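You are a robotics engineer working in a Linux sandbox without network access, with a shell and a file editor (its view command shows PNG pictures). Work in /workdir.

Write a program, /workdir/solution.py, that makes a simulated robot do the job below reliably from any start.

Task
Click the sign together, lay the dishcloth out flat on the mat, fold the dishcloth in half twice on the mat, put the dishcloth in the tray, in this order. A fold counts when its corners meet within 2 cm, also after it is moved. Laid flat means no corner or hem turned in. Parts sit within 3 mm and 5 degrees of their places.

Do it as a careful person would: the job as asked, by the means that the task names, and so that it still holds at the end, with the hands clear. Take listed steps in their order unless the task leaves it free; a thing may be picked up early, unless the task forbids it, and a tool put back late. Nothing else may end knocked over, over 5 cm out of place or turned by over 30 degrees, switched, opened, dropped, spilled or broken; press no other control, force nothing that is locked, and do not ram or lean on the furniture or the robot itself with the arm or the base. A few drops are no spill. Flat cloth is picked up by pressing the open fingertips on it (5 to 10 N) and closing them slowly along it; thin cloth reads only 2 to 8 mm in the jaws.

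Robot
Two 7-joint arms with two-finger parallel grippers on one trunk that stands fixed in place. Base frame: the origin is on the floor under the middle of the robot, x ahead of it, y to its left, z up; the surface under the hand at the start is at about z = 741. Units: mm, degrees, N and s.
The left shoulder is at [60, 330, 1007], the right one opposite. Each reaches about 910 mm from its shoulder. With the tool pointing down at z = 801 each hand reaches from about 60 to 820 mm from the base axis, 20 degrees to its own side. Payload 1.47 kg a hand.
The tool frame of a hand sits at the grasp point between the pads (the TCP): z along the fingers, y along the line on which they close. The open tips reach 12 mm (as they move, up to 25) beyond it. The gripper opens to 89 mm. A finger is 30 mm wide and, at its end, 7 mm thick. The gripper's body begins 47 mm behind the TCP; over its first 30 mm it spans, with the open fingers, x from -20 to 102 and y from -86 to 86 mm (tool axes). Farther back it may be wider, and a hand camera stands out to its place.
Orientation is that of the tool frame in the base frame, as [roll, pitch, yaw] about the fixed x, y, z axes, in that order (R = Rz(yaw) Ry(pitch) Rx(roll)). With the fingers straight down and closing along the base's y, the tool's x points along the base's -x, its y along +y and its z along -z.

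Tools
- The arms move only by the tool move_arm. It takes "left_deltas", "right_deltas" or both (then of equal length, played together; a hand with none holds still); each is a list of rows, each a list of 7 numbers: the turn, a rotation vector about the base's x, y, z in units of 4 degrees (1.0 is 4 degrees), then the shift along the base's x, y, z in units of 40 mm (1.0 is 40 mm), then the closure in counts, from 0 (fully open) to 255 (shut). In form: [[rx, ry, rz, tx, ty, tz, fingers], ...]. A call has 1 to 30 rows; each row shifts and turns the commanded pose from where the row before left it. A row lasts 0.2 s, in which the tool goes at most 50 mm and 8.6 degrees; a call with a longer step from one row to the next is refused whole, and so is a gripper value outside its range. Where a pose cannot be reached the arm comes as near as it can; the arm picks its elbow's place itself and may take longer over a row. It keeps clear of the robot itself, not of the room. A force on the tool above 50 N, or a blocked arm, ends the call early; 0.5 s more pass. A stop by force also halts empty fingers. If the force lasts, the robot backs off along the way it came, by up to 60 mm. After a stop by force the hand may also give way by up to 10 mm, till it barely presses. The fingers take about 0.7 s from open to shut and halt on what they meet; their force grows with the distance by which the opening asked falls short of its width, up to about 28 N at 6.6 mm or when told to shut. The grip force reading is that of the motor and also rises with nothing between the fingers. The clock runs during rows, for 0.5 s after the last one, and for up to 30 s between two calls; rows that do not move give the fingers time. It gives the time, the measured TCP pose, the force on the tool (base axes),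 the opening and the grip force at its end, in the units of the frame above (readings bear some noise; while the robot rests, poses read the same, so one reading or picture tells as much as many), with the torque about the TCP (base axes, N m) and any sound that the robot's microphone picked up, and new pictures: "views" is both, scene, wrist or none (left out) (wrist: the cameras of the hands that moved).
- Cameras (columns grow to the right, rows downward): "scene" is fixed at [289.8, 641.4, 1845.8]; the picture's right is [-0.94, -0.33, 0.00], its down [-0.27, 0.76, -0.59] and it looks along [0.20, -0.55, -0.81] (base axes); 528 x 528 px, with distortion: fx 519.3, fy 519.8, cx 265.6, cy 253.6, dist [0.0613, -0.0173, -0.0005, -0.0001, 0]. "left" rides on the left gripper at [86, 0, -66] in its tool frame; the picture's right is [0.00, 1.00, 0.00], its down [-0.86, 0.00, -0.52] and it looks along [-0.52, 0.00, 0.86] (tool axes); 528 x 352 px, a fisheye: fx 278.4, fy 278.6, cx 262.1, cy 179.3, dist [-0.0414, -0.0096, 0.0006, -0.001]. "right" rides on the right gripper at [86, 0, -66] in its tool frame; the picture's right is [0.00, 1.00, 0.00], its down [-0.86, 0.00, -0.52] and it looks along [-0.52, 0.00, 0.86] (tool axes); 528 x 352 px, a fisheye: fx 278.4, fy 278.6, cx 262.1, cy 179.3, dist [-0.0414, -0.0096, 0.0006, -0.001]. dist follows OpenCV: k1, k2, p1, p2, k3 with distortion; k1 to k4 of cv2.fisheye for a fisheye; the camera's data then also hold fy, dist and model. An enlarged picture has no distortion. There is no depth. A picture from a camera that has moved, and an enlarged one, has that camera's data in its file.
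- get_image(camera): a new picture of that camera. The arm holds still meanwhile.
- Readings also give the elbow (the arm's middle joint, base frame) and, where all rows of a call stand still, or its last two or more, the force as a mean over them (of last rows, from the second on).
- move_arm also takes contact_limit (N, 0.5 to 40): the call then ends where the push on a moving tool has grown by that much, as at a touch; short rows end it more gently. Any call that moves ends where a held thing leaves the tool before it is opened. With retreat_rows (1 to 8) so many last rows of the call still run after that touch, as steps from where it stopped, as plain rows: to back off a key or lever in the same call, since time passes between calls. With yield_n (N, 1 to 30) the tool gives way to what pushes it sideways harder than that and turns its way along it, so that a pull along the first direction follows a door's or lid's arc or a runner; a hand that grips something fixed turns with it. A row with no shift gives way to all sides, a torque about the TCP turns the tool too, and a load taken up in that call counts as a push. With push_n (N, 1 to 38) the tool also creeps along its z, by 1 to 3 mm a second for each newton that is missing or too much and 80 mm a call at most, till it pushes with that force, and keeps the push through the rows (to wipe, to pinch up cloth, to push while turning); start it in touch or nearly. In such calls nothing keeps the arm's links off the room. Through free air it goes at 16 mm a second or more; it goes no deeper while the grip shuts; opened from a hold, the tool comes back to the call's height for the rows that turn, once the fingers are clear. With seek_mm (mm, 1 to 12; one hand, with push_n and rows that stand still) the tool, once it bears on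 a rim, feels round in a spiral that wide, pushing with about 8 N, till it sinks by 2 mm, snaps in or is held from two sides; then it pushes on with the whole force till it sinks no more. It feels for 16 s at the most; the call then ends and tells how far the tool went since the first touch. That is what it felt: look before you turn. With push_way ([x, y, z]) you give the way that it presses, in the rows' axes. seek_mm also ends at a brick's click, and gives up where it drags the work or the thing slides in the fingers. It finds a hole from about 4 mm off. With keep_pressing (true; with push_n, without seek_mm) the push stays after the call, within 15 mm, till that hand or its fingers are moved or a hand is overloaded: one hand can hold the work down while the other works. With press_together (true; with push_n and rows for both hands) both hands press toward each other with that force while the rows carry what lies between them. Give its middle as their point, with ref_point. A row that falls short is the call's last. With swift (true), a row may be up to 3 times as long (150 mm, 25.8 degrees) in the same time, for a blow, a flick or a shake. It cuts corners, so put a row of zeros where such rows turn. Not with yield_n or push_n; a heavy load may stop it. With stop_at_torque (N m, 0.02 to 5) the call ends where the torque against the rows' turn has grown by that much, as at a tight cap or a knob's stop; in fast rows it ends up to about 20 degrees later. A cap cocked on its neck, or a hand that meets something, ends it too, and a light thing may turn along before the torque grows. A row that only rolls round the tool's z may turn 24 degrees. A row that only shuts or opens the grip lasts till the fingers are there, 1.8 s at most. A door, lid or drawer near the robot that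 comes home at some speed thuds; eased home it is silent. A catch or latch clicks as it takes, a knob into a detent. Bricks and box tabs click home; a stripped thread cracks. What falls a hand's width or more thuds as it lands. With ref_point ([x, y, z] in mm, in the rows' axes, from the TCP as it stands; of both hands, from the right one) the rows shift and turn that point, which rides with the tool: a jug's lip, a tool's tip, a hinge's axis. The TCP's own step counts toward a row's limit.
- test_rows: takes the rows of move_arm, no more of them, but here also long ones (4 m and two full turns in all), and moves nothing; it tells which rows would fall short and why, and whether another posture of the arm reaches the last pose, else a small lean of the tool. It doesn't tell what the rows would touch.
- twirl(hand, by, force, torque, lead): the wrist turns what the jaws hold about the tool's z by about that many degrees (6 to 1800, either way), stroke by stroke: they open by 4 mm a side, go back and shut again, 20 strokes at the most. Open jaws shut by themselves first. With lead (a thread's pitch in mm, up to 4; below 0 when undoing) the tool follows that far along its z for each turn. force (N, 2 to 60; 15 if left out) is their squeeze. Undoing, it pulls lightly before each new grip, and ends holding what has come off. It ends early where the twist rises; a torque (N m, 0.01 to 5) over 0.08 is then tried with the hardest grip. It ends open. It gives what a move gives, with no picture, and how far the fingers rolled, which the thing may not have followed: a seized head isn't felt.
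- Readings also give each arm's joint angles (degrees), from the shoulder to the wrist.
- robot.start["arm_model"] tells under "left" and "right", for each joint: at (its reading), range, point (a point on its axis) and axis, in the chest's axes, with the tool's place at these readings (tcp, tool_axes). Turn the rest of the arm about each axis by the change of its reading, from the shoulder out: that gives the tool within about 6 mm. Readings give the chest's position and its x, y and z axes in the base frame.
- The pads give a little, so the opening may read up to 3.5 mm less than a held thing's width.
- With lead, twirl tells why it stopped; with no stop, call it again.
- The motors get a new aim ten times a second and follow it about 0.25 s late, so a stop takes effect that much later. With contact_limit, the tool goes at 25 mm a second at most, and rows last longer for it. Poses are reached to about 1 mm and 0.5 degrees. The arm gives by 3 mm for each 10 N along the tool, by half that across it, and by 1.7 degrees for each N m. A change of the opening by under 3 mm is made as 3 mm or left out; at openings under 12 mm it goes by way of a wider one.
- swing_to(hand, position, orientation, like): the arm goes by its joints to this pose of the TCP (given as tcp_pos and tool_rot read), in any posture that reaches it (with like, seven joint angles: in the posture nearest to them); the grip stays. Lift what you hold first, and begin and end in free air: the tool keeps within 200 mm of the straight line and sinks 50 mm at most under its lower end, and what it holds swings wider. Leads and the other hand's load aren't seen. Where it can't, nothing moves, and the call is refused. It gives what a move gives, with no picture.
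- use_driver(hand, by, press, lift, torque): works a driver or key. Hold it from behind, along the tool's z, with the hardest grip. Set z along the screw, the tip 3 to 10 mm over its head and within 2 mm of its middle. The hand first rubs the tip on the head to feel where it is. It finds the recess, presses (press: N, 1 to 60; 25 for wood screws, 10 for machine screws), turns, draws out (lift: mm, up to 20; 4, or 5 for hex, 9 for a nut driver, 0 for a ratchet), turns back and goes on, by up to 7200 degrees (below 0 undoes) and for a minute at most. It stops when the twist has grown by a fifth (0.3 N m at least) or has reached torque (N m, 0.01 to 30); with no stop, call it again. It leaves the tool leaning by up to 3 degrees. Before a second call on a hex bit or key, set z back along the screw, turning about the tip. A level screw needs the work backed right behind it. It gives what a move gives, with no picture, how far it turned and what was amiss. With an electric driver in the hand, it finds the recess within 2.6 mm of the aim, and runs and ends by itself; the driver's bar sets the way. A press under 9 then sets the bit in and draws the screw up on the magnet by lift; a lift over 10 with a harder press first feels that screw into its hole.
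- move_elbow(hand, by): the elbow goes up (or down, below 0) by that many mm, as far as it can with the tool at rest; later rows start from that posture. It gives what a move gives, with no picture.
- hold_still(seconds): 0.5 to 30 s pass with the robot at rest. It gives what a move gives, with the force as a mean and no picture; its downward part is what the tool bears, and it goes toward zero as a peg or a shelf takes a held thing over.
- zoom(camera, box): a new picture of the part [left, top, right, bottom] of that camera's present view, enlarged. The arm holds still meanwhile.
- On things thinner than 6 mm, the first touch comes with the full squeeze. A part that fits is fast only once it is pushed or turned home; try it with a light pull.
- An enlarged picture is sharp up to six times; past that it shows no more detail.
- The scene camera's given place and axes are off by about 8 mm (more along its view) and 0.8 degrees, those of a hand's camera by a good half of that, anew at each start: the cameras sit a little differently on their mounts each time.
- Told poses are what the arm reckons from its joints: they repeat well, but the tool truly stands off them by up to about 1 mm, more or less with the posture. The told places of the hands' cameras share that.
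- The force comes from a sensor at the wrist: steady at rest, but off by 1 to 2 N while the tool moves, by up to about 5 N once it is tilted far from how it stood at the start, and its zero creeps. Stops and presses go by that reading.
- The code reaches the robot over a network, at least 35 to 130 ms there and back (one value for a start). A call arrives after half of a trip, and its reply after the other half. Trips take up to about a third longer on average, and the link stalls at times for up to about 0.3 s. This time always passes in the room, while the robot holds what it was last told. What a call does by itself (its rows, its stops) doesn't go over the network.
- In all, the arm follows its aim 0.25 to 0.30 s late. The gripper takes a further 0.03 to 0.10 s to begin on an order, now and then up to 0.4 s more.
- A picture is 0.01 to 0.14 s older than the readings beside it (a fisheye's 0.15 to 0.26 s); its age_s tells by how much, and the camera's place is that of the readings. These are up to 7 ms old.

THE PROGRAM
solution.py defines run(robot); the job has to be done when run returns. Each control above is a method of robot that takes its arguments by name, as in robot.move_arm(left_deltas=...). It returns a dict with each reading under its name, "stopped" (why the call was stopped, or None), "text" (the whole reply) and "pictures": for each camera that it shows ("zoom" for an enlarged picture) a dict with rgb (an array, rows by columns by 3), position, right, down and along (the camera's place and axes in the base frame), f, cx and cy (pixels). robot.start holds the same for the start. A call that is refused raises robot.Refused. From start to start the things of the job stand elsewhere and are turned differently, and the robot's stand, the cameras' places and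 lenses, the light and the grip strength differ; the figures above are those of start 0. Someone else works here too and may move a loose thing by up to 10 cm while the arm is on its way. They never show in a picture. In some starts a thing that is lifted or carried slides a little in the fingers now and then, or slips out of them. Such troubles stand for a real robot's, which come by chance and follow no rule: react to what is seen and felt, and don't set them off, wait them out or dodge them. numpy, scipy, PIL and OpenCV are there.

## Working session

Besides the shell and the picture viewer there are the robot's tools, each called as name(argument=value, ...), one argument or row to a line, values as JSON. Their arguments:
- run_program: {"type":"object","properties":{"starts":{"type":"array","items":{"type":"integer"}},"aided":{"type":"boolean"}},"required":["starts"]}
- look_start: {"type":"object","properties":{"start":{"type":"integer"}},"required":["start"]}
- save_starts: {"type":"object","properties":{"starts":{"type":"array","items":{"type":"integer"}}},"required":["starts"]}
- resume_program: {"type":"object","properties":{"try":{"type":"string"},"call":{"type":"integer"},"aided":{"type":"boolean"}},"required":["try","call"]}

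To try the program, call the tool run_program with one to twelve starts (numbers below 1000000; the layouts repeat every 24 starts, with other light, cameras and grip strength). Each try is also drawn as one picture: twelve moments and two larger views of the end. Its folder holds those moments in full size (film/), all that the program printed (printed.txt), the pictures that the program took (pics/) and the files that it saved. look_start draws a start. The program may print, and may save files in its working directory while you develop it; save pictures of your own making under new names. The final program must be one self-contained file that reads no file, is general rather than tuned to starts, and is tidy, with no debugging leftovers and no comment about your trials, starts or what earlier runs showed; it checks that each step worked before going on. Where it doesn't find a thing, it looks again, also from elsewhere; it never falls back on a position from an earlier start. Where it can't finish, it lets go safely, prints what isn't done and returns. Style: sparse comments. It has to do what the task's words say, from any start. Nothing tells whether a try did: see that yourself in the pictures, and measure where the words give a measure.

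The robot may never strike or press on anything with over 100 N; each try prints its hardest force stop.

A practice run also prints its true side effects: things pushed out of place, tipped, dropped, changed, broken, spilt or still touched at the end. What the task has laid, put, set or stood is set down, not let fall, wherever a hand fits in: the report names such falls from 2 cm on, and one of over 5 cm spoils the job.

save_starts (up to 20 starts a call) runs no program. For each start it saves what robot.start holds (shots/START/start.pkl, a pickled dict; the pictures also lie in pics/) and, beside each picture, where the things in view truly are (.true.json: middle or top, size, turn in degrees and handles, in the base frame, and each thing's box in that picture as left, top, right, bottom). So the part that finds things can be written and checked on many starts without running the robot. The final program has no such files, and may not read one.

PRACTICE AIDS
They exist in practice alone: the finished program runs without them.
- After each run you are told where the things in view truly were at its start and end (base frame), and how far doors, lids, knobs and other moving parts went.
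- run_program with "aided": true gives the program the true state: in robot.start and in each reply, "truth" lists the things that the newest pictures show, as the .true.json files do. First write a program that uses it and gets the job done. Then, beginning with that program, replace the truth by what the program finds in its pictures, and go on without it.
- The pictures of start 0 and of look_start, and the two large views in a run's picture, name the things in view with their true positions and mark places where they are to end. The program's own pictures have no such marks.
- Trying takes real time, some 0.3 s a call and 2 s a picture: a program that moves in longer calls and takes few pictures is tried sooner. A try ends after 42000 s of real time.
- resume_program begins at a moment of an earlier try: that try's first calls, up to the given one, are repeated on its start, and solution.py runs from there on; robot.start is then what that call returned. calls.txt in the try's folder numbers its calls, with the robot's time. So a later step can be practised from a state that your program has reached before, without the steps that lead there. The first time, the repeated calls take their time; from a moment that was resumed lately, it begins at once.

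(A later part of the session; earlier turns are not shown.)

```bash
cd /workdir && cat src/a_core.py && cat src/j_main.py
```

```text
"""Click the price sign together, then lay out, fold twice and put away the dishcloth."""
import collections
import contextlib
import functools
import itertools
import re

import cv2
import numpy as np
from scipy.optimize import least_squares
from scipy.spatial.transform import Rotation

X, Y, Z = np.eye(3)
TABLE = 740.0
MAT = 741.0


class Failed(Exception):
    """A step did not work."""


class Hopeless(Exception):
    """Trying again will not help."""


# ---------------------------------------------------------------- geometry

def unit(v):
    v = np.asarray(v, float)
    return v / np.linalg.norm(v, axis=-1, keepdims=True)


def norm(v):
    return np.linalg.norm(v, axis=-1)


def sin(deg):
    return np.sin(np.radians(deg))


def cos(deg):
    return np.cos(np.radians(deg))


def wrap(deg, period=360):
    return (deg + period / 2) % period - period / 2


def heading(deg):
    return np.array([cos(deg), sin(deg), 0.0])


def bearing(v):
    return np.degrees(np.arctan2(v[1], v[0]))


def at(p, z):
    return np.array([p[0], p[1], z], float)


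def turn(axis, deg):
    return Rotation.from_rotvec(unit(axis) * np.radians(deg)).as_matrix()


def turn_between(R0, R1):
    return Rotation.from_matrix(R1 @ R0.T).as_rotvec(degrees=True)


def tool(azimuth, tilt=0.0, roll=0.0):
    """Fingers down, camera side toward the azimuth; a positive tilt points them to that side."""
    return turn(Z, azimuth) @ turn(Y, -tilt) @ turn(X, roll) @ np.diag([1.0, -1.0, -1.0])


def tip(width):
    """How far the fingertips reach beyond the TCP at this opening."""
    return 12 + 13 * np.sqrt(max(0.0, 1 - (width / 89) ** 2))


def ramp(n):
    return np.arange(1, n + 1) / n


def polyline(points, step):
    points = np.array(points, float)
    s = np.r_[0, np.cumsum(norm(np.diff(points, axis=0)))]
    marks = ramp(int(np.ceil(s[-1] / step))) * s[-1]
    return np.stack([np.interp(marks, s, column) for column in points.T], 1)


class Box:
    def __init__(self, centre, R, size):
        self.centre, self.R, self.half = np.array(centre, float), R, np.array(size, float) / 2

    def lattice(self):
        return block(*np.outer(self.half, np.linspace(-1, 1, 7))) @ self.R.T + self.centre

    def distance(self, points):
        d = np.abs((points - self.centre) @ self.R) - self.half
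        return norm(np.maximum(d, 0)) + np.minimum(d.max(-1), 0)

    def hides(self, origin, points, margin):
        start, ways = (origin - self.centre) @ self.R, (points - origin) @ self.R + 1e-9
        a, b = (-self.half - margin - start) / ways, (self.half + margin - start) / ways
        enter, leave = np.minimum(a, b).max(-1), np.maximum(a, b).min(-1)
        return (enter < leave) & (enter < 1) & (enter > 0)


def boxed(pieces, p, R):
    return [Box(p + R @ (piece.min(0) + piece.max(0)) / 2, R, np.ptp(piece, axis=0)) for piece in pieces]


def balls_in(low, high, radius):
    """Spheres (x, y, z, r) that line the inside of a box."""
    low, high = np.array(low) + radius, np.array(high) - radius
    axes = [np.linspace(a, b, 1 + int(np.ceil(abs(b - a) / (1.6 * radius) - 1e-6))) for a, b in zip(low, high)]
    return np.array([(*p, radius) for p in itertools.product(*axes)])


@functools.lru_cache(None)
def hand_shape(width):
    w, t = width / 2, tip(width)
    linkage = [(x, w + y, t - z, 10) for x in (-4, 4) for y, z in ((10, 46), (22, 55), (34, 64), (42 - w / 5, 68 + w / 4))]
    finger = np.vstack([balls_in((-15, w, t - 14), (15, w + 7, t), 3.5),
                        balls_in((-15, w, t - 44), (15, w + 14, t - 13), 7), linkage])
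    body = np.vstack([balls_in((-24, -51, -75), (24, 51, -46), 12),
                      balls_in((-36, -52, -175), (36, 52, -70), 26),
                      balls_in((-54, -18, -122), (-30, 18, -80), 12),
                      balls_in((76, -20, -102), (110, 20, -60), 14),
                      [(45, 0, -115, 12), (65, 0, -103, 12), (0, 0, -200, 44), (0, 0, -245, 48)]])
    return np.vstack([finger, finger * [1, -1, 1, 1], body])


# ---------------------------------------------------------------- kinematics

class Chain:
    """Batched kinematics of one arm, from the model that the robot tells."""

    def __init__(self, start, side):
        model = start["arm_model"][side]
        origin, axes = np.array(start["chest position"]), np.array(start["chest axes"])
        self.zero, self.limits = np.array(model["at"]), np.array(model["range"])
        self.points = np.array(model["point"]) @ axes + origin
        self.axes = unit(np.array(model["axis"]) @ axes)
        self.tcp = np.array(model["tcp"]) @ axes + origin
        self.frame = Rotation.from_matrix((np.array(model["tool_axes"]) @ axes).T).as_matrix()
        self.skew = np.array([np.cross(np.eye(3), a) for a in self.axes])
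        self.shoulder, self.balked = self.points[0], np.empty((0, 7))

    def forward(self, q):
        d = np.radians(q - self.zero)[..., None, None]
        turns = np.eye(3) + np.sin(d) * self.skew + (1 - np.cos(d)) * (self.skew @ self.skew)
        R, t = np.tile(np.eye(3), (len(q), 1, 1)), np.zeros((len(q), 3))
        points, axes = np.empty((2, len(q), 7, 3))
        for i in range(7):
            points[:, i], axes[:, i] = R @ self.points[i] + t, R @ self.axes[i]
            R = R @ turns[:, i]
            t = points[:, i] - R @ self.points[i]
        return R @ self.tcp + t, R @ self.frame, points, axes

    def linearise(self, q, p, R):
        p0, R0, points, axes = self.forward(q)
        error = np.c_[p - p0, 200 * Rotation.from_matrix(R @ R0.swapaxes(1, 2)).as_rotvec()]
        return error, np.concatenate([np.cross(axes, p0[:, None] - points), 200 * axes], 2)

    def solve(self, p, R, q, relax=30):
        """Joint angles and a strain figure (above 10: out of reach) for each pose, starting from q."""
        weight = np.array([0, 0, 60, 0, 20, 0, 3.0])
        for i in range(relax + 12):
            error, Jt = self.linearise(q, p, R)
            error *= np.minimum(1, 120 / (norm(error) + 1e-9))[:, None]
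            pull = weight * (i < relax)
            step = np.linalg.solve(Jt @ Jt.swapaxes(1, 2) + np.diag(pull + 40),
                                   Jt @ error[..., None] - (pull * np.radians(q))[..., None])[..., 0]
            q = np.clip(q + np.clip(np.degrees(step), -20, 20), self.limits[:, 0] + 3, self.limits[:, 1] - 3)
        error, Jt = self.linearise(q, p, R)
        margin = np.minimum(q - self.limits[:, 0], self.limits[:, 1] - q)
        agility = np.linalg.svd(Jt, compute_uv=False)[:, -1]
        strain = ((q[:, 2] / 50) ** 2 + (q[:, 4] / 70) ** 2 + (q[:, 6] / 170) ** 2
                  + (np.maximum(0, 25 - margin) ** 2).sum(1) / 80
                  + (np.maximum(0, 50 - q[:, 3]) / 9) ** 2 + (np.maximum(0, 50 - agility) / 18) ** 2
                  + 5 * (np.abs(q[:, None] - self.balked).max(2) < 10).sum(1))
        return q, strain + np.where(norm(error) > 1, 100 + norm(error), 0)

    def postures(self, p, R):
        """The most relaxed posture, elbow up, for each pose."""
        p, R = np.reshape(p, (-1, 3)), np.reshape(R, (-1, 3, 3))
        out = p - 240 * R[:, :, 2] - self.shoulder
        base = np.degrees(np.arctan2(out[:, 1], out[:, 0])) * self.axes[0, 2].round()
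        seeds = np.array([(0, 10, 0, 105, q5, q6, q7) for q5, q6 in ((0, 60), (0, -40), (50, 40), (-50, 40))
                          for q7 in (-110, 0, 110)], float)
        q = np.tile(seeds, (len(p), 1))
        q[:, 0] = np.repeat(base, len(seeds))
        q, strain = self.solve(np.repeat(p, len(seeds), 0), np.repeat(R, len(seeds), 0), q)
        best = strain.reshape(len(p), -1).argmin(1) + np.arange(len(p)) * len(seeds)
        return q[best], strain[best]

    def links(self, q):
        """Spheres along the base, the upper arm and the cranked forearm."""
        points, axes = self.forward(q)[2:]
        shoulder, elbow, wrist = points[:, 1], points[:, 3], points[:, 4]
        crank = wrist - axes[:, 4] * ((wrist - elbow) * axes[:, 4]).sum(1, keepdims=True) * 0.7
        balls = [np.c_[a + (b - a) * t, np.full(len(q), radius)] for a, b, radius, count
                 in ((shoulder - Z * 200, shoulder, 76.0, 2), (shoulder, elbow, 66.0, 4), (elbow, crank, 58.0, 2), (crank, wrist, 52.0, 4))
                 for t in ramp(count)]
        return np.stack(balls, 1)


# ---------------------------------------------------------------- motion

class Rig:
    """The robot with its latest readings and what is known to stand around it."""

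    def __init__(self, robot):
        self.robot, self.reading, self.settled, self.rows_played = robot, robot.start, False, 0
        self.fixtures, self.parts = {"unseen": [Box((950, 0, TABLE + 130), np.eye(3), (460, 1400, 260))]}, []
        self.trunk = Box((-35, 0, 1100), np.eye(3), (140, 340, 720))
        self.mat, self.tray, self.low, self.high, self.doubted, self.dragged = None, None, None, None, [], []
        self.strayed, self.uncovered, self.clicks, self.fumbles = False, False, 0, 0
        self.left, self.right = self.hands = Hand(self, "left"), Hand(self, "right")

    def call(self, control, **arguments):
        try:
            reply = getattr(self.robot, control)(**arguments)
        except self.robot.Refused as why:
            raise Failed(f"{control} was refused: {why}") from None
        if "left_tcp_pos" in reply:
            self.reading, self.settled = reply, control == "hold_still"
        self.clicks += "snap" in reply["text"]
        return reply

    disturbed = property(lambda self: self.strayed or self.uncovered or any(part.fumbled > 1 for part in self.parts))

    def all(self, kind):
        return [part for part in self.parts if type(part) is kind]

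    def settle(self):
        """Pictures lag behind the readings, so they only count once the arms have come to rest."""
        if not self.settled:
            self.call("hold_still", seconds=0.8)

    def play(self, tracks, **options):
        """Runs (position, orientation, opening) rows for each hand; None keeps a value. Returns why it stopped."""
        for first in range(0, len(next(iter(tracks.values()))), 30):
            before = {hand: (hand.aim_p, hand.aim_R) for hand in tracks}
            rows = {hand.side + "_deltas": [hand.row(*pose) for pose in track[first:first + 30]]
                    for hand, track in tracks.items()}
            try:
                stopped = self.call("move_arm", views="none", **rows, **options)["stopped"]
            except Failed:
                for hand, aim in before.items():
                    hand.aim_p, hand.aim_R = aim
                raise
            self.rows_played = first + next((int(n) for n in re.findall(r"in row (\d+)", stopped or "")), 30)
            for hand in tracks:
                if stopped or "push_n" in options:
                    hand.aim_p = hand.p
                if stopped and norm(turn_between(hand.R, hand.aim_R)) > 1.5:
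                    hand.aim_R = hand.R
            if stopped:
                return stopped
        return None

    def clearance(self, balls, ignore=(), floor=True):
        """Least gap between each set of spheres and the room."""
        gap = balls[..., 2] - TABLE if floor else np.full(balls.shape[:-1], 999.0)
        loose = [part.boxes() for part in self.parts if part not in ignore and not part.holder]
        for box in itertools.chain([self.trunk], *self.fixtures.values(), *loose):
            gap = np.minimum(gap, box.distance(balls[..., :3]))
        return (gap - balls[..., 3]).min(-1)


class Hand:
    def __init__(self, rig, side):
        self.rig, self.side = rig, side
        self.sign = 1 if side == "left" else -1
        self.chain = Chain(rig.robot.start, side)
        self.aim_p, self.aim_R = self.p, self.R
        self.opening = 0.0 if self.read("finger_force") > 10 else float(self.width)
        self.held, self.squeezed = None, 0.0
        self.eye = Eye(self)

    def read(self, name):
        return np.array(self.rig.reading[f"{self.side}_{name}"], float)

    p = property(lambda self: self.read("tcp_pos"))
    R = property(lambda self: Rotation.from_euler("xyz", self.read("tool_rot"), degrees=True).as_matrix())
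    q = property(lambda self: self.read("joint angles"))
    width = property(lambda self: self.read("gripper_width"))
    force = property(lambda self: self.read("ft_force"))
    torque = property(lambda self: self.read("wrist_torque"))
    other = property(lambda self: self.rig.right if self.sign > 0 else self.rig.left)

    def outward(self, p):
        return bearing(p - self.chain.shoulder)

    def row(self, p, R, opening):
        p = self.aim_p if p is None else np.array(p, float)
        R = self.aim_R if R is None else R
        self.opening = self.opening if opening is None else float(opening)
        row = [*turn_between(self.aim_R, R) / 4, *(p - self.aim_p) / 40, np.clip(255 * (1 - self.opening / 89), 0, 255)]
        self.aim_p, self.aim_R = p, R
        return [float(v) for v in row]

    def play(self, track, **options):
        return self.rig.play({self: track}, **options)

    def line(self, p=None, R=None, opening=None, step=25.0, rows=None):
        p = self.aim_p if p is None else np.array(p, float)
        spin = np.zeros(3) if R is None else turn_between(self.aim_R, R)
        rows = rows or int(max(1, np.ceil(norm(p - self.aim_p) / step), np.ceil(norm(spin) / 6)))
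        return [(self.aim_p + (p - self.aim_p) * t,
                 Rotation.from_rotvec(spin * t, degrees=True).as_matrix() @ self.aim_R, opening) for t in ramp(rows)]

    def move(self, p=None, R=None, opening=None, step=25.0, rest=0):
        """A straight move through free air, which has to arrive; it sinks slowly, since a stop takes effect late."""
        p, R = self.aim_p if p is None else p, self.aim_R if R is None else R
        step = min(step, 8 / max(0.01, -unit(p - self.aim_p + 1e-9)[2]))
        for _ in range(2):
            stopped = self.play(self.line(p, R, opening, step) + [(None, None, None)] * rest)
            if stopped:
                break
            if norm(self.p - p) < 3 and norm(turn_between(self.R, R)) < 2:
                return
            self.aim_p, self.aim_R = self.p, self.R
        raise Failed(f"the {self.side} hand did not arrive: {stopped or 'out of reach'}")

    def grip(self, opening):
        if opening != self.opening:
            self.play([(None, None, opening)] + [(None, None, None)] * (2 if opening == 0 else 0))

    def shape(self, p, R, opening):
        balls = np.vstack([hand_shape(round(float(opening))), *([self.held.balls()] if self.held else [])])
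        centres = np.einsum("nij,kj->nki", np.reshape(R, (-1, 3, 3)), balls[:, :3]) + np.reshape(p, (-1, 1, 3))
        return np.concatenate([centres, np.broadcast_to(balls[:, 3:], (*centres.shape[:2], 1))], 2)

    def body(self, q, opening):
        p, R = self.chain.forward(q)[:2]
        return np.concatenate([self.shape(p, R, opening), self.chain.links(q)], 1)

    def room(self, q, opening, ignore=(), alone=False):
        """Least gap to the room and, unless that is going to make way, to the other arm in each posture."""
        mine = self.body(q, opening)
        if alone:
            return self.rig.clearance(mine, ignore)
        theirs = self.other.body(self.other.q[None], self.other.width)[0]
        large, theirs = mine[:, mine[0, :, 3] > 10], theirs[theirs[:, 3] > 10]
        apart = norm(large[:, :, None, :3] - theirs[:, :3]) - large[:, :, None, 3] - theirs[:, 3]
        return np.minimum(self.rig.clearance(mine, ignore), apart.min((1, 2)) - 30)

    def routes(self, goal):
        """Ways to the goal in joint space: straight, with the arm raised, with the base turning apart, and by detours."""
        start, base = self.q, np.arange(7) == 0
        ups = [np.array([0, -lift, 0, fold, 0, 0, 0.0]) for lift, fold in ((12, 0), (20, 15), (32, 20), (45, 35))]
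        detours = (start + goal) / 2 + np.random.default_rng(0).normal(size=(80, 7)) * np.linspace(12, 40, 80)[:, None]
        vias = [[start + up, goal + up] for up in ups] + [[via] for via in (np.where(base, start, goal), np.where(base, goal, start), *detours)]
        return [[start, goal]] + [[start, *np.clip(via, *(self.chain.limits + [6, -6]).T), goal] for via in vias]

    def route(self, goal):
        """The first way that keeps well clear, or else the clearest."""
        ends, best = self.room(np.array([self.q, goal]), self.width).min(), (-np.inf, None)
        for i, via in enumerate(self.routes(goal)):
            gap = self.room(polyline(via, 4), self.width).min()
            if gap > best[0]:
                best = gap, via
            if best[0] > min(30 if i < 4 else 15, ends - 2):
                break
        if best[0] < min(6, ends - 2):
            dbg2('route', self.q.round(), goal.round(), self.other.q.round(), best[0], ends)  #dbg
            raise Failed(f"no clear way for the {self.side} arm")
        return best[1]

    def swing(self, q):
        """Goes to a posture along the joints' straight line, in parts that the robot takes as given."""
        start = self.q
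        p = self.chain.forward(start + (q - start) * np.linspace(0, 1, 13)[:, None])[0]
        bulge = norm(p - np.linspace(p[0], p[-1], 13)).max()
        if bulge > 120 or p[:, 2].min() < min(p[0, 2], p[-1, 2]) - 30:
            self.swing((start + q) / 2)
            return self.swing(q)
        p, R = (v[0] for v in self.chain.forward(q[None])[:2])
        try:
            stopped = self.rig.call("swing_to", hand=self.side, position=p.tolist(), like=q.tolist(),
                                    orientation=Rotation.from_matrix(R).as_euler("xyz", degrees=True).tolist())["stopped"]
        except Failed:
            if np.abs(q - start).max() < 25:
                raise
            self.swing((start + q) / 2)
            return self.swing(q)
        self.aim_p, self.aim_R = (self.p, self.R) if stopped else (p, R)
        if stopped:
            raise Failed(f"the {self.side} arm was stopped: {stopped}")

    def go(self, p, R, q=None):
        if q is None:
            (q,), (strain,) = self.chain.postures(p, R)
            if strain > 100:
                raise Failed(f"the {self.side} arm cannot reach {np.round(p)}")
        if np.abs(q - self.q).max() < 12 and self.room(polyline([self.q, q + 1e-3], 3), self.width).min() > 10:
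            return self.move(p, R)
        try:
            for posture in self.route(q)[1:]:
                self.swing(posture)
        except Failed:
            self.chain.balked = np.vstack([self.chain.balked, q])
            raise

    def home_in(self, p, R):
        """Corrects for the play in the joints."""
        self.move(p, R, step=10, rest=2)
        if norm(self.p - p) > 0.4:
            self.move(self.aim_p + p - self.p, rest=2)

    def park(self):
        p = np.array([330, self.sign * 600, 1010.0])
        if norm(self.p - p) > 20:
            self.go(p, tool(self.outward(p)))


# ---------------------------------------------------------------- the job

def persist(rig, step, *arguments):
    """Runs a step, which begins by looking, until it has worked."""
    for attempt in range(3):
        try:
            return step(rig, attempt, *arguments)
        except Failed as why:
            print(f"Trying again: {why}.")
            back_off(rig)
    raise Hopeless("it failed three times")


def first_fold(rig, attempt):
    cloth = lay_out(rig, rig.mat[0] + Y * (0 if attempt else 350))
    rig.left_to_do.pop("laying the cloth out", None)
    with contextlib.suppress(Failed):
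        see_tray(rig)
    place, yaw = strip_place(rig)
    dbg('place', fmt(place - rig.mat[0]), round(yaw)); ORDER[:] = [ORDER[i] for i in (1, 2, 3, 0)]  #dbg
    fold_lengthwise(rig, cloth, place, yaw)
    return place


def second_fold(rig, attempt, place):
    strip = see_cloth(rig, place, HALF)
    report(rig, strip, 'strip')  #dbg
    if not strip.is_neat(0.88 - 0.03 * attempt):
        raise Failed("the first fold is not neat")
    return fold_across(rig, strip)


def into_tray(rig, attempt, place):
    see_tray(rig)
    quarter = see_cloth(rig, place, QUARTER)
    report(rig, quarter, 'quarter'); rig.right.eye.zoom(quarter.p, 260)  #dbg
    if not quarter.is_neat(0.88 - 0.03 * attempt):
        raise Failed("the second fold is not neat")
    pat(rig, quarter)
    if CFG['hd'] or CFG['iron']: quarter = see_cloth(rig, place, QUARTER)  #dbg
    report(rig, quarter, 'quarter')  #dbg
    rig.left_to_do.pop("folding the cloth", None)
    put_away(rig, quarter, CFG['bite'] + 3 * attempt)


def check_tray(rig, attempt):
    laid = Cloth(see_tray(rig), QUARTER)
    report(rig, laid, 'tray'); rig.right.eye.zoom(laid.p, 300)  #dbg
    if laid.match < 0.7:
        raise Hopeless("the cloth does not lie folded in the tray")


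def withdraw(rig):
    """Sets down whatever is still held and takes the hands away."""
    for hand in rig.hands:
        with contextlib.suppress(Failed):
            if hand.held:
                put_aside(hand)
    for hand in rig.hands * 2:
        with contextlib.suppress(Failed):
            back_off(rig)
            hand.park()


def do_sign(rig):
    build_sign(rig)
    rig.left_to_do.pop("clicking the sign together")


def do_cloth(rig):
    place = persist(rig, first_fold)
    place = persist(rig, second_fold, place)
    persist(rig, into_tray, place)
    persist(rig, check_tray)
    rig.left_to_do.pop("putting the cloth in the tray")


def run(robot):
    rig = Rig(robot)
    rig.left_to_do = dict.fromkeys(("clicking the sign together", "laying the cloth out", "folding the cloth", "putting the cloth in the tray"))
    try:
        survey(rig)
        do_sign(rig)
        keep(rig); sign_report(rig)  #dbg
        do_cloth(rig)
    except (Failed, Hopeless) as why:
        print(f"Stopped: {why}.")
    withdraw(rig)
    print(f"Not done: {'; '.join(rig.left_to_do)}." if rig.left_to_do else "Done.")
```

```bash
cd /workdir && cat src/h_cloth.py
```

```text
# ---------------------------------------------------------------- seeing the cloth

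OPEN, HALF, QUARTER = (400, 282), (400, 141), (200, 141)
CORNERS = np.array([(-1, -1), (1, -1), (1, 1), (-1, 1)])


class Cloth:
    """The cloth's outline as a rectangle of the given size; x runs along it, to the left or away from the robot."""

    def __init__(self, chart, size):
        fabric, ground = chart.layer("cloth", MAT + 1), sum(chart.layer(shade, MAT + 1) for shade in ("mat", "table", "tray"))
        ground = np.minimum(ground, 1)
        mask = largest(grown(grown(grown(fabric > 0.5, 3), -8), 5))
        self.size, self.area = np.array(size, float), mask.sum() * CELL ** 2
        self.match, self.p, self.yaw = chart.slab(np.float32(mask) - ground, size, range(-44, 136, 4))
        fall = np.dstack(np.gradient(cv2.GaussianBlur(np.float32(mask), (0, 0), 1.5)))
        rim = mask & ~grown(mask, -CELL) & grown(ground > 0.5, 8)
        self.rim = (chart.grid[rim] - unit(fall[rim] + 1e-9) * CELL / 2 - self.p[:2]) @ self.R[:2, :2]
        self.corners = np.array([self.point(self.corner(signs)) for signs in CORNERS])

    R = property(lambda self: turn(Z, self.yaw))
    widths = property(lambda self: norm(self.corners[[0, 1]] - self.corners[[3, 2]]))

    @property
    def warp(self):
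        """How far the worst corner lies from that of a true rectangle."""
        ideal, seen = (CORNERS * self.size / 2) @ (1, 1j), (self.corners - self.corners.mean(0)) @ (1, 1j, 0)
        return np.abs(seen - ideal * np.exp(1j * np.angle(np.vdot(ideal, seen)))).max()

    def is_neat(self, match=0.88):
        return self.match > match and 0.9 < self.area / self.size.prod() < 1.15

    def point(self, local):
        return at(self.p + self.R[:, :2] @ local, MAT)

    def edge(self, axis, sign, place, reach=40):
        """Where the outline crosses this axis on this side, at a place along the other axis."""
        across, along = self.rim[:, axis], self.rim[:, 1 - axis]
        near = ((np.abs(across - sign * self.size[axis] / 2) < 25) & (np.abs(along - place) < reach)
                & (np.abs(along) < self.size[1 - axis] / 2 - 14))
        if near.sum() < 8:
            return sign * self.size[axis] / 2
        return least_squares(lambda v: v[0] + v[1] * (along[near] - place) - across[near],
                             (np.median(across[near]), 0), loss="soft_l1").x[0]

    def end(self, sign):
        """The middle of one end of the folded cloth, reckoned from the crease."""
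        across = self.edge(1, 1, sign * (self.size[0] / 2 - 35)) - 70
        return self.point((self.edge(0, sign, across, 25), across))

    def corner(self, signs):
        return np.array([self.edge(axis, signs[axis], signs[1 - axis] * self.size[1 - axis] / 2, 90) for axis in (0, 1)])


def look_down(hand, place):
    """A list with a wide picture of this place from above; it is empty if the hand cannot get there."""
    spots = hand.eye.vantages(place, (0, hand.outward(place)), (31, 40, 50), (400,), 12)
    hand.grip(89)
    for spot in sorted(spots, key=lambda spot: spot[3] + 10 * spot[1][2, 2] + 4 * abs(spot[1][1, 0]))[:2]:
        with contextlib.suppress(Failed):
            hand.go(*spot[:3])
            return [hand.eye.wide()]
    return []


def bare_chart(rig, views, rightmost=-np.inf):
    if not views:
        raise Failed("no camera can be brought over the cloth")
    chart = Chart(views, np.maximum(rig.low - 12, (-np.inf, rightmost)), rig.high)
    mask_known(rig, chart)
    return chart


def see_cloth(rig, centre, size):
    """Measures the cloth in a picture by each hand."""
    views = []
    for hand in rig.hands:
        hand.other.park()
        views += look_down(hand, centre + Y * hand.sign * size[0] / 5)
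    return Cloth(bare_chart(rig, views), size)


# ---------------------------------------------------------------- laying the cloth out

Stance = collections.namedtuple("Stance", "cost hand track posture bodies")


def lead(R):
    """The way back from a touch: straight up, or along the tool if that leans far."""
    return np.where(R[..., 2:, 2] < -0.9, Z, -R[..., 2])


def stances(hand, tracks, opening, drawbacks=0, marks=7, ignore=(), least=4):
    """Those tracks of poses that the arm can follow, the easiest first."""
    marks = np.linspace(0, len(tracks[0]) - 1, marks).astype(int)
    p, R = (np.array([[track[i][k] for track in tracks] for i in marks]) for k in (0, 1))
    first, worst = hand.chain.postures(p[0] + lead(R[0]) * 60, R[0])
    q, bodies = first, []
    for pose in zip(p, R):
        q, strain = hand.chain.solve(*pose, q, relax=6)
        worst = np.maximum(worst, strain)
        bodies.append(hand.body(q, opening))
    bodies = np.stack(bodies, 1)
    gap = hand.rig.clearance(np.concatenate([hand.body(first, opening)[:, None], bodies], 1), ignore, floor=False).min(1)
    cost = worst + np.maximum(0, 25 - gap) / 3 + drawbacks
    return [Stance(cost[i], hand, tracks[i], first[i], bodies[i]) for i in cost.argsort() if worst[i] < 15 and gap[i] > least]


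def easiest(choices):
    if not choices:
        raise Failed("the hand cannot reach the cloth")
    return min(choices, key=lambda stance: stance.cost)


def best_pair(lefts, rights, apart=45):
    """The easiest two stances in which the arms keep apart."""
    for pair in sorted(itertools.product(lefts, rights), key=lambda pair: pair[0].cost + pair[1].cost)[:1500]:
        a, b = (stance.bodies[:, stance.bodies[0, :, 3] > 10] for stance in pair)
        if (norm(a[:, :, None, :3] - b[:, None, :, :3]) - a[:, :, None, 3] - b[:, None, :, 3]).min() > apart:
            return pair
    raise Failed("the hands cannot reach the cloth")


def together(hands, tracks, **options):
    """Plays the tracks to their ends; cloth that merely brushes past open fingers is no reason to stop."""
    rig = hands[0].rig
    while tracks[0]:
        stopped = rig.play(dict(zip(hands, tracks)), **options)
        if stopped and ("left the tool" not in stopped or all(track[0][2] is None and hand.opening == 0
                                                              for hand, track in zip(hands, tracks))):
            raise Failed(stopped)
        tracks = [track[max(1, rig.rows_played - 2 * bool(stopped)):] for track in tracks]


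def approach(chosen, opening):
    """Brings the hands to just above the beginnings of their tracks."""
    hands = [stance.hand for stance in chosen]
    order = sorted(chosen, key=lambda stance: stance.hand.sign * stance.track[0][0][1])
    order[0].hand.other.park()
    for stance in order:
        p, R = stance.track[0]
        stance.hand.grip(opening)
        stance.hand.go(p + lead(R) * 60, R, stance.posture)
    together(hands, [[(stance.track[0][0] + lead(stance.track[0][1]) * back, None, None) for back in (40, 22, 10, 5, 5)] for stance in chosen])
    return hands


def rise(hands, way=Z):
    together(hands, [[(hand.aim_p + way * back, None, None) for back in (8, 20, 40, 65, 90)] for hand in hands])


def pressings(hand, way, places):
    """Stances for pressing on one of these places of the cloth (along, across, drawback) as it goes its way."""
    tracks, drawbacks = [], []
    for (along, across, drawback), spin, tilt in itertools.product(places, range(0, 360, 45), (0, 22)):
        tips = [at(pose, MAT) + turn(Z, pose[2]) @ (along, across, 0) for pose in way]
        tools = [tool(pose[2] + spin, tilt) for pose in way]
        if min(p[0] for p in tips) > hand.rig.low[0] + 36:
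            tracks.append([(p - R[:, 2] * tip(45) + Z * 15 * sin(tilt), R) for p, R in zip(tips, tools)])
            drawbacks.append(drawback + tilt / 3)
    return stances(hand, tracks, 45, np.array(drawbacks)) if tracks else []


def slide(chosen, opening=45):
    """Draws what lies under the fingertips along."""
    hands = approach(chosen, opening)
    press = dict(push_n=6, push_way=[0, 0, -1])
    together(hands, [[(None, None, None)] * 5 for _ in hands], **press)
    together(hands, [[(at(p, stance.hand.aim_p[2]), R, None) for p, R in stance.track] for stance in chosen], **press)
    rise(hands, lead(hands[0].aim_R))


def uncover(rig):
    """Draws the cloth back from the parts, as far as it can hang over the table's edge without sliding off."""
    if rig.uncovered:
        return
    cloth = see_cloth(rig, rig.mat[0] + Y * 350, OPEN)
    report(rig, cloth, 'cover')  #dbg
    far = (cloth.corners[1] + cloth.corners[2]) / 2
    pull = min(85, far[0] - rig.low[0] - 250)
    if pull > 20 and abs(cloth.yaw) < 40:
        way = np.linspace(at(cloth.p, cloth.yaw), at(cloth.p - X * pull, cloth.yaw), 8)
        choices = []
        for hand in rig.hands:
            sides = hand.sign * np.array([105, 75, 45])
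            alongs = (rig.low[0] + 42 + pull - cloth.p[0] + sides * sin(cloth.yaw)) / cos(cloth.yaw)
            choices.append(pressings(hand, way, list(zip(alongs, sides, (0, 2, 5)))))
        slide(best_pair(*choices))
    rig.uncovered = True
    for part in rig.parts:
        part.confirmed &= norm(part.p - far) > 220


def way_round(cloth, centre, yaw):
    """Poses (x, y, yaw) that swing the cloth round its far corner, which first draws back from what stands behind."""
    corner = np.array([200, -141, 0])
    start, end = cloth.p + cloth.R @ corner, centre + turn(Z, yaw) @ corner
    way = []
    for t in np.linspace(0, 1, 2 + int((7 * abs(yaw - cloth.yaw) + norm(end - start)) / 18)):
        shares = (min(1, 2.5 * t), t * t, 0) if start[0] > end[0] else (min(1, 2.5 * t), t, 0)
        now = cloth.yaw + (yaw - cloth.yaw) * t
        way.append(at(start + (end - start) * shares - turn(Z, now) @ corner, now))
    return way


def swing_round(rig, cloth, centre, yaw):
    way = way_round(cloth, centre, yaw)
    pair = best_pair(pressings(rig.left, way, [(160, -105, 0), (125, -105, 3), (160, -60, 3), (165, -10, 6)]),
                     pressings(rig.right, way, [(along, -105, along / 15 + 11) for along in range(-135, 70, 20)]))
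    dbg('slide', [(float(s.cost.round(1)), fmt((s.track[0][0] - cloth.p) @ cloth.R)) for s in pair])  #dbg
    slide(pair)


def draw_corners(rig, cloth, pairs, shifts, yaw):
    """Shifts two corners at once, each under one hand; the first pair that the hands can reach is taken."""
    R = turn(Z, yaw)[:, :2]
    begins = cloth.corners - CORNERS * 36 @ R.T
    ways = [np.linspace(at(begin, yaw), at(begin + R @ shift, yaw), 8) for begin, shift in zip(begins, shifts)]
    for pair in pairs:
        with contextlib.suppress(Failed):
            chosen = best_pair(*(pressings(hand, ways[i], [(0, 0, 0)]) for hand, i in zip(rig.hands, pair)))
            dbg('draw', pair, fmt(shifts), [float(s.cost.round(1)) for s in chosen])  #dbg
            break
    else:
        raise Failed("the hands cannot reach the cloth's corners")
    slide(chosen)


def square_up(rig, cloth, centre, yaw):
    """Draws the two corners of one long edge to their places, which pulls the rest straight."""
    misses = CORNERS * OPEN / 2 - ((cloth.corners - centre) @ turn(Z, yaw))[:, :2]
    pairs = sorted(((1, 0), (2, 3)), key=lambda pair: -sum(norm(misses[i]) + misses[i, 1] * CORNERS[i, 1] for i in pair))
    draw_corners(rig, cloth, pairs, misses + CORNERS * (2, 0), yaw)


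def widen(rig, cloth):
    """Pulls the narrower end taut, which draws a pleat out."""
    pairs = ((0, 3), (3, 0)) if cloth.widths[0] < cloth.widths[1] else ((1, 2), (2, 1))
    draw_corners(rig, cloth, pairs, CORNERS * (0, (OPEN[1] - cloth.widths.min()) / 2 + 10), cloth.yaw)


def lay_out(rig, place):
    centre, yaw = rig.mat
    hem = centre + np.linspace((-141, -200, 10), (141, -200, 10), 9)
    goal = centre + Y * np.clip(35 - rig.tray.distance(hem).min(), 0, 14)
    for step, warp in enumerate((6, 6, 6, 6, 7, 7, 8, 10, 12)):
        cloth = see_cloth(rig, place, OPEN)
        report(rig, cloth, 'open')  #dbg
        on_mat = (np.abs((cloth.corners - centre) @ turn(Z, yaw))[:, :2] < (160, 226)).all()
        if on_mat and cloth.warp < warp:
            return cloth
        if norm(cloth.p - goal) > 45 or abs(cloth.yaw - yaw - 90) > 12:
            swing_round(rig, cloth, goal, yaw + 90)
        elif step % 2 == 0 and cloth.widths.min() < 270:
            widen(rig, cloth)
        else:
            square_up(rig, cloth, goal, yaw + 90)
        place = centre
    raise Hopeless("the cloth could not be laid out on the mat")
```

```bash
cd /workdir && cat src/g_sign.py
```

```text
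# ---------------------------------------------------------------- handling the parts

SEATS = ((Post, Foot, (32, 0, 14)), (Post, Foot, (-32, 0, 14)), (Frame, Foot, (0, 0, 74)),
         (Card, Frame, (0, 0, 17)), (Clip, Card, (0, 0, 50)))
SEARCH = ((0, 0), (0, 1), (0, -1), (1.3, 0), (-1.3, 0), (0, 2), (0, -2), (0, 3.1), (0, -3.1), (0, 4.2), (0, -4.2))


def locate(rig, kind):
    """A loose part of this kind; if one is missing the table is searched again, and from under the cloth."""
    for shift in (0, 60, -60, None):
        loose = sorted((part for part in rig.all(kind) if not part.host), key=lambda part: part.fumbled)
        if any(part.touches_cloth for part in loose[:1]) and kind is not Card:
            uncover(rig)
        for part in loose:
            if not (part.confirmed or inspect(rig, part)):
                rig.parts.remove(part)
                rig.strayed = True
        if len(rig.all(kind)) == dict(KIT)[kind]:
            if loose[0].touches_cloth and kind is not Card and not rig.uncovered:
                return locate(rig, kind)
            return loose[0]
        if shift is None:
            raise Hopeless(f"the {kind.__name__.lower()} was not found")
        if shift == 60 or not (shift or rig.strayed):
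            uncover(rig)
        rig.doubted, views = [], list(look_over(rig, shift))
        take_stock(rig, views, [kind])
        if len(rig.all(kind)) < dict(KIT)[kind] and rig.strayed:
            hunt(rig, kind, views)


def look_again(hand, part):
    """Measures a part from the place where the hand waits to take it."""
    part.confirmed, part.fumbled, hand.rig.fumbles = False, part.fumbled + 1, hand.rig.fumbles + 1
    if settle_on(hand.rig, part, [hand.eye.zoom(part.centre, 130)], 4) < max(0.3, 0.82 - 0.2 * hand.rig.fumbles):
        raise Failed(f"the {part.name} has been moved")


def take_hold(hand, part, width, hold):
    """Counts the part as held if the fingers have shut to its width; if not they open and draw back."""
    if not -4.5 < hand.width - width < 2.5 or hand.width < 0.3:
        hand.grip(opening_for(width))
        hand.move(hand.aim_p + (-hand.aim_R[:, 2] if part.holder else Z) * HOVER)
        part.missed += 1
        raise Failed(f"the {part.name} was not gripped")
    R = hand.R @ hold[1].T
    part.place(hand.p - R @ hold[0], R, holder=hand)
    hand.held, hand.squeezed, hand.rig.fumbles = part, float(hand.width), 0


def pick(hand, part, grip):
    p, R = compose(part.pose, grip.take)
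    hand.other.park()
    hand.grip(opening_for(grip.width))
    hand.go(p + Z * HOVER, R)
    look_again(hand, part)
    p, R = compose(part.pose, grip.take)
    hand.move(p + Z * 35, R, rest=1)
    hand.play(hand.line(p, step=5), contact_limit=5)
    if hand.p[2] < p[2] + 3:
        hand.grip(0)
    take_hold(hand, part, grip.width, grip.hold)
    hand.move(hand.aim_p + Z * 18, step=4)
    hand.move(hand.aim_p + Z * (HOVER - 18), step=12)


def hand_over(card, give, take, goal, grip):
    """One hand pinches the flat card by its ends, with a corner of each fingertip, and holds it out for the other to take by its faces."""
    giver, taker, (p, R) = give.hand, take.hand, give.track[0]
    pinched = card.R.T @ (p - card.p), card.R.T @ R
    taker.park()
    taker.grip(opening_for(grip.width))
    giver.grip(89)
    giver.go(p + lead(R) * 60, R, give.posture)
    look_again(giver, card)
    (low, R), *track = carrying(card, pinched, goal)
    giver.home_in(low + Z * 5, R)
    giver.play([(None, None, None)] * 8, push_n=8, push_way=DOWN)
    giver.play([(None, None, w) for w in (85, 81, 77, 73, 0, 0, 0, 0)], push_n=8, push_way=DOWN)
    take_hold(giver, card, 84, pinched)
    try:
        together([giver], [[(p, R, None) for p, R in track]])
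        p, R = take.track[0]
        taker.go(p + lead(R) * 60, R, take.posture)
        still_held(giver)
        measure(giver.rig, card, [giver.eye.zoom(card.centre, 130)], (0.5, 1, 3), (8, 1, 1), axes=card.R)
        p, R = compose(card.pose, grip.hold)
        taker.move(p + lead(R) * 35, R)
        taker.move(p, step=6, rest=1)
        taker.grip(0)
        take_hold(taker, card, grip.width, grip.hold)
    except Failed:
        if giver.held:
            still_held(giver)
            giver.play(giver.line(at(giver.aim_p, low[2]), step=5), contact_limit=2.5)
            let_go(giver, (at(card.p, MAT), card.R))
        raise
    giver.held = None
    giver.grip(89)
    giver.move(giver.aim_p - giver.aim_R[:, 2] * 80, step=10)
    giver.park()
    taker.play(taker.line(taker.aim_p + Z * 90, step=12))


def lose(hand, part, how):
    """Gives a part up as fallen from where it last was."""
    part.fallen, part.confirmed, hand.rig.strayed = True, False, True
    part.place(at(part.p, TABLE), turn(Z, hand.outward(part.p) + 90))
    raise Failed(f"the {part.name} {how}")


def still_held(hand):
    if hand.width < hand.squeezed - min(2, hand.squeezed / 2):
        part, hand.held = hand.held, None
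        lose(hand, part, "slipped out of the fingers")


def tool_for(hand, pose):
    """The pose of the tool that brings the held part to this pose."""
    p, R = hand.held.local
    return pose[0] - pose[1] @ R.T @ p, pose[1] @ R.T


def let_go(hand, pose, host=None):
    hand.grip(opening_for(hand.squeezed))
    part, hand.held = hand.held, None
    part.place(*pose, host=host)
    top = max(piece[:, 2].max() for piece in part.pieces())
    hand.move(at(hand.aim_p, max(hand.aim_p[2] + HOVER, top + 40)), step=12)


def set_down(hand, pose):
    p, R = tool_for(hand, pose)
    hand.go(p + Z * HOVER, R)
    still_held(hand)
    part = hand.held
    if not hand.play(hand.line(p + Z * 14, step=5), contact_limit=5):
        hand.play(hand.line(p - Z * 3, step=3), contact_limit=2.5)
    part.confirmed, part.fumbled = abs(hand.p[2] - p[2]) < 4 and type(part) is Post, 0
    let_go(hand, pose)


def watch(hand, point):
    """Brings the other camera to look at the point along this hand's closing line; returns the cameras that see it."""
    watcher = hand.other
    watcher.grip(89)
    spots = watcher.eye.vantages(point, watcher.outward(point) + np.arange(-60, 61, 20), (50, 65, 78), (270, 340), 8)
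    arm = hand.body(hand.q[None], hand.width)[0]
    arm = arm[arm[:, 3] > 10]

    def drawback(spot):
        camera = spot[0] + spot[1] @ watcher.eye.place
        line = np.linspace(camera, point, 12)[:-1, None]
        gap = (norm(line - arm[:, :3]) - arm[:, 3]).min()
        return (spot[3] + 12 * (1 - abs(unit(point - camera) @ hand.R[:, 1])) + max(0, 30 - gap) / 4
                + max(0, 45 - watcher.room(spot[2][None], 89)[0]) / 4)

    for spot in sorted(spots, key=drawback)[:3]:
        try:
            watcher.go(*spot[:3])
            return [hand.eye, watcher.eye]
        except Failed:
            continue
    return [hand.eye]


def find_in_fingers(hand, views):
    """Measures the held part, which may have slid or turned between the pads."""
    part, (p, R), fits = hand.held, hand.held.pose, []
    for twist, slid in itertools.product((0, 10, -10, 22, -22, 34, -34), (0, 8, 16)):
        if fits and fits[0][0] > 0.93 or abs(twist) > 10 and max(fits, key=lambda way: way[0])[0] > 0.6:
            break
        spin = turn(hand.R[:, 1], twist)
        part.place(hand.p + spin @ (p - hand.p) - Z * slid, spin @ R, hand)
        fits.append((measure(hand.rig, part, views, (4, 0.5, 4), (0.3, 4, 0.3), axes=hand.R) + 0.08 * (not fits), part.pose))
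    support, pose = max(fits, key=lambda way: way[0])
    part.place(*(pose if support > 0.45 else (p, R)), hand)
    if support <= 0.45:
        raise Failed(f"the {part.name} is not seen in the fingers")


def sight_in(hand, eyes, foot, host):
    """Measures the held part and the sign with both cameras; along the sign the watching one alone compares the two."""
    rig, part = hand.rig, hand.held
    near = [eye.zoom(part.centre, 140) for eye in eyes]
    find_in_fingers(hand, near)
    whole = [eye.zoom((foot.centre + host.centre) / 2, 170 + host.p[2] - TABLE) for eye in eyes]
    if settle_on(rig, foot, whole, 6) < (0.35 if foot.confirmed else 0.5):
        raise Failed("the foot has been moved")
    if host is not foot:
        measure(rig, host, [eye.zoom(host.centre, 140) for eye in eyes], (0, 0.7, 0.7), (0.7, 0.3, 0.5), (3, 2, 1, 0.6), host.R)
    if type(part) in (Card, Clip):
        for thing, views in ((part, near), (foot, whole)):
            measure(rig, thing, views[-1:], (2, 0, 0), (0, 0, 0), (3, 2, 1, 0.6), foot.R)


def click_in(hand, foot, host, seat):
    """Fits the held part into its seat, which is given in the host's frame."""
    rig, part = hand.rig, hand.held
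    p, R = tool_for(hand, compose(host.pose, seat))
    hand.other.park()
    hand.go(p + Z * HOVER, R)
    still_held(hand)
    eyes = watch(hand, (part.centre + compose(host.pose, seat)[0]) / 2)
    sight_in(hand, eyes, foot, host)
    pose = compose(host.pose, seat)
    p, R = tool_for(hand, pose)
    hand.move(p + Z * HOVER, R)
    clicks = rig.clicks
    if hand.play(hand.line(p + Z * (part.travel + 5), step=2.5), contact_limit=4) and rig.clicks == clicks:
        raise Failed(f"the {part.name} has slid in the fingers")
    stops, resists = [], part.resists
    for along, across in SEARCH[:7 if type(part) is Card else None]:
        if rig.clicks > clicks:
            break
        hand.home_in(p + host.R @ (along, across, 0) + Z * (part.travel + 5), R)
        zero = hand.force
        hand.play(hand.line(hand.aim_p - Z * (part.travel + 6), step=2), contact_limit=3)
        dbg(part.name, along, across, 'left', hand.p - p, hand.force)  #dbg
        if hand.p[2] > p[2] + resists:
            bear_down(hand, zero, 6, p[2])
            dbg('  pushed', hand.p - p, hand.force)  #dbg
        if hand.p[2] < p[2] + resists:
            break
        stops.append(hand.p[2] - p[2])
        resists = part.resists + max(0, np.median(stops) - part.travel - 2) * (len(stops) > 1)
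    else:
        raise Failed(f"the {part.name} does not go in")
    home = rig.clicks > clicks or bear_down(hand, zero, part.takes, p[2] - 5)
    let_go(hand, pose, host)
    if not home:
        press_home(rig, part)


def bear_down(hand, zero, limit, lowest):
    """Pushes straight down till a click is heard or the limit is reached, then eases off; tells whether it got so far.

    Under load the arm gives outward and pitches, which would jam the part; each step takes that back.
    """
    p, R, aim_R, clicks = hand.p, hand.R, hand.aim_R, hand.rig.clicks
    way = -Z - 0.27 * heading(hand.outward(p))
    for _ in range(20):
        sideways = at(0.3 * (hand.force - zero) + (p - hand.p) * (0.3 if hand.held else 1), 0)
        step = (hand.aim_p + min(3.5, limit / 3) * way + sideways, R @ hand.R.T @ hand.aim_R, None)
        stopped = hand.play([step, (None, None, None)])
        dbg2('     ', (hand.p - p).round(1), (hand.force - zero).round(1), stopped or '', 'snap' if 'snap' in hand.rig.reading['text'] else '')  #dbg
        home = hand.rig.clicks > clicks or (hand.force - zero)[2] > limit
        if home or stopped or hand.p[2] < lowest:
            break
    hand.play(hand.line(hand.p, aim_R, rows=4))
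    return home


def press_home(rig, part):
    """Presses on the part from above with the shut fingertips, or with their lower edge where the tool has to lean."""
    top, lift, ways = part.p + part.R[:, 2] * part.crown, Z * (part.height - part.crown + 30), []
    tilts = np.repeat((0, 15, 30), 4)
    tools = np.array([tool(bearing(part.R[:, 0]) + spin, tilt) for spin, tilt in zip(itertools.cycle((0, 90, 180, 270)), tilts)])
    places = top - tools[:, :, 2] * tip(0) + tools[:, :, 0] * 14 * (tilts > 0)[:, None]
    for hand in rig.hands:
        q, strain = hand.chain.postures(places, tools)
        strain = np.maximum(strain, hand.chain.solve(places + lift, tools, q, relax=0)[1])
        cost = strain + tilts / 5 + 100 * (hand.room(q, 0, [other for other in rig.parts if other.host], alone=True) < 5)
        cost += 50 * (part.crown < part.height) * (np.abs(tools[:, :, 0] @ part.R[:, 0]) > 0.5) * (tilts > 0)
        ways.append((cost.min(), hand, places[cost.argmin()], tools[cost.argmin()]))
    _, hand, p, R = min(ways, key=lambda way: way[0])
    hand.other.park()
    hand.grip(0)
    hand.go(p + lift, R)
    hand.home_in(p + Z * 14, R)
    zero = hand.force
    hand.play(hand.line(hand.aim_p - Z * 17, step=3), contact_limit=3)
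    dbg('press left', hand.p - p, hand.side, round(np.degrees(np.arccos(min(1, -R[2, 2])))))  #dbg
    home = bear_down(hand, zero, 38, p[2] - 6)
    hand.move(p + lift)
    return home


def proudness(rig, part):
    """How far a fitted part stands above its seat; None if it is not seen there."""
    foot = rig.all(Foot)[0]
    seat, place = part.local, foot.local
    hands = sorted(rig.hands, key=lambda hand: norm(part.p - hand.chain.shoulder))
    for hand in hands:
        spots = hand.eye.vantages(part.centre, hand.outward(part.p) + np.arange(-40, 41, 20), (50, 65), (260,), alone=True)
        for spot in sorted(spots, key=lambda spot: spot[3] + 6 * abs(spot[1][:, 0] @ foot.R[:, 0]) - 4 * spot[1][2, 2])[:1]:
            hand.other.park()
            hand.grip(89)
            hand.go(*spot[:3])
            views = [hand.eye.zoom((part.centre + foot.centre) / 2, 150 + part.p[2] - TABLE)]
            rig.parts.remove(part)
            settle_on(rig, foot, views, 4)
            rig.parts.append(part)
            support = measure(rig, part, views, (1.5, 0.5, 5), (0.5, 1.5, 0.5), axes=part.R)
            proud, part.local, foot.local = part.local[0][2] - seat[0][2], seat, place
            dbg('check', part.name, round(support, 2), round(proud, 1))  #dbg
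            if support > 0.5:
                return proud
    return None


def back_off(rig):
    """Takes both hands up and away from whatever they are close to."""
    for hand in rig.hands:
        hand.aim_p, hand.aim_R = hand.p, hand.R
        if hand.held is None and hand.opening < 20:
            hand.grip(45)
        if hand.room(hand.q[None], hand.width, alone=True)[0] < 25:
            hand.play(hand.line(hand.p + Z * 60, step=12))


def free_spot(rig):
    spots = np.array([rig.mat[0] + (dx, dy, 0) for dx in (0, -70, 60) for dy in (-40, -130, 40)])
    return spots[np.minimum(rig.clearance(np.c_[spots, np.zeros(len(spots))][:, None], floor=False), 130).argmax()]


def make_sure(rig, part):
    """Looks at a fitted part and presses it home if it stands proud; tells whether it is seen in its seat."""
    for _ in range(3):
        proud = proudness(rig, part)
        if proud is None or proud < 2:
            return proud is not None
        press_home(rig, part)
    raise Hopeless(f"the {part.name} does not go home")


def fetch(rig, part, seat):
    """Gets the part into a hand and returns the pose in which that hand can seat it, or else takes a step toward that."""
    seats, spot = [(seat[0], seat[1] @ turn(Z, spin)) for spin in part.spins], free_spot(rig)
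    if way := part.missed < 2 and plan(rig, part, seats, spot):
        hand, grip, pose, final = way
        dbg('PLAN', part.name, hand.side, final)  #dbg
        pick(hand, part, grip)
        return pose if final else set_down(hand, pose)
    if way := part.missed < 2 and type(part) is Card and part.flat and plan_hand_over(rig, part, seats, spot):
        dbg('HANDOVER', way[0].hand.side, way[0].cost, way[1].cost, fmt(way[2][0]), fmt(way[2][1][:, 2] * 100), fmt(way[0].track[0][1].T * 100))  #dbg
        hand_over(part, *way[:-1])
        return way[-1]
    part.confirmed, part.missed = False, 0
    for foot in rig.all(Foot):
        if norm(part.centre - foot.p) < 200:
            inspect(rig, foot)
    stance = way_out(rig, part, spot)
    dbg('DRAG', part.name, stance.hand.side, stance.cost, fmt(part.centre), fmt(stance.track[-1][0] - stance.track[0][0]), fmt(stance.track[0][1] * 100))  #dbg
    slide([stance], 10)
    part.place(part.p + stance.track[-1][0] - stance.track[0][0], part.R)
    return None


def look_on_sign(rig, part, p, R):
    """Looks for a part that has fallen at its seat; it may have dropped in or, if it is the card, stick there askew."""
    kind = type(part)
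    expected = [kind(p + Z * up, R) for up in (0, part.travel / 2, part.travel)]
    askew = [R @ turn(Y, twist) for twist in (32, -32) if kind is Card]
    rig.parts.remove(part)
    if not examine(rig, kind, expected[0].centre, expected + [kind(expected[1].centre - A[:, 2] * part.height / 2, A) for A in askew]):
        rig.parts.append(part)


def dropped_in(rig, kind, host, seat):
    """Presses home a loose part that is known to sit in its seat; tells whether there was one."""
    for part in rig.all(kind):
        if part.confirmed and not (part.host or part.holder) and part.sits_in(*compose(host.pose, seat)):
            part.place(*compose(host.pose, seat), host=host)
            felt = press_home(rig, part)
            if not (make_sure(rig, part) or felt):
                lose(rig.right, part, "is not in its place")
            return True
    return False


def mount(rig, kind, host, place):
    """Gets one part into its place on the host, picking up from wherever a failed attempt has left off."""
    foot, seat, troubles = rig.all(Foot)[0], (np.array(place, float), np.eye(3)), 0
    foot.confirmed = False
    for _ in range(18):
        hand = next((hand for hand in rig.hands if hand.held), None)
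        try:
            for part in rig.all(kind):
                if part.host and norm(part.local[0] - place) < 10:
                    if make_sure(rig, part):
                        return
                    lose(rig.right, part, "is not in its place")
                fallen, part.fallen = part.fallen, False
                if fallen and norm((part.p - compose(host.pose, seat)[0])[:2]) < 30:
                    look_on_sign(rig, part, *compose(host.pose, seat))
            if hand:
                still_held(hand)
                if not inspect(rig, foot) or troubles % (4 if kind is Card else 2) == 0:
                    put_aside(hand)
                    if not (foot.confirmed or inspect(rig, foot)):
                        raise Failed("the foot was not found")
                    continue
            else:
                part = locate(rig, kind)
                if dropped_in(rig, kind, host, seat):
                    return
                pose = fetch(rig, part, compose(host.pose, seat))
                if not pose:
                    continue
                hand, seat = part.holder, (seat[0], host.R.T @ pose[1])
            click_in(hand, foot, host, seat)
        except Failed as why:
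            print(f"Trying again: {why}.")
            troubles += 1
            back_off(rig)
    raise Hopeless(f"the {kind.__name__.lower()} could not be fitted")


def put_aside(hand):
    """Sets the held part down on the mat in the way that suits the arm best."""
    part = hand.held
    rests = part.rests(free_spot(hand.rig)) or Part.rests(part, free_spot(hand.rig))
    rests += [(p, R @ turn(Z, spin)) for p, R in rests for spin in part.spins if type(part) is Post]
    rests, lifts = zip(*[((p + Z * lift, R), lift) for p, R in rests for lift in (0, 5, 10)])
    hold = (-part.local[1].T @ part.local[0], part.local[1].T)
    hand.held = None
    cost = effort(hand, [Grip(hold, hold, hand.squeezed, True, 0)], rests, part)[0] + np.multiply(lifts, 5)
    hand.held = part
    if not np.isfinite(cost.min()):
        raise Failed(f"the {part.name} cannot be set down")
    hand.other.park()
    set_down(hand, rests[cost.argmin()])


def build_sign(rig):
    for kind, host, place in SEATS:
        mount(rig, kind, next(part for part in rig.all(host) if host is Foot or part.host), place)
```

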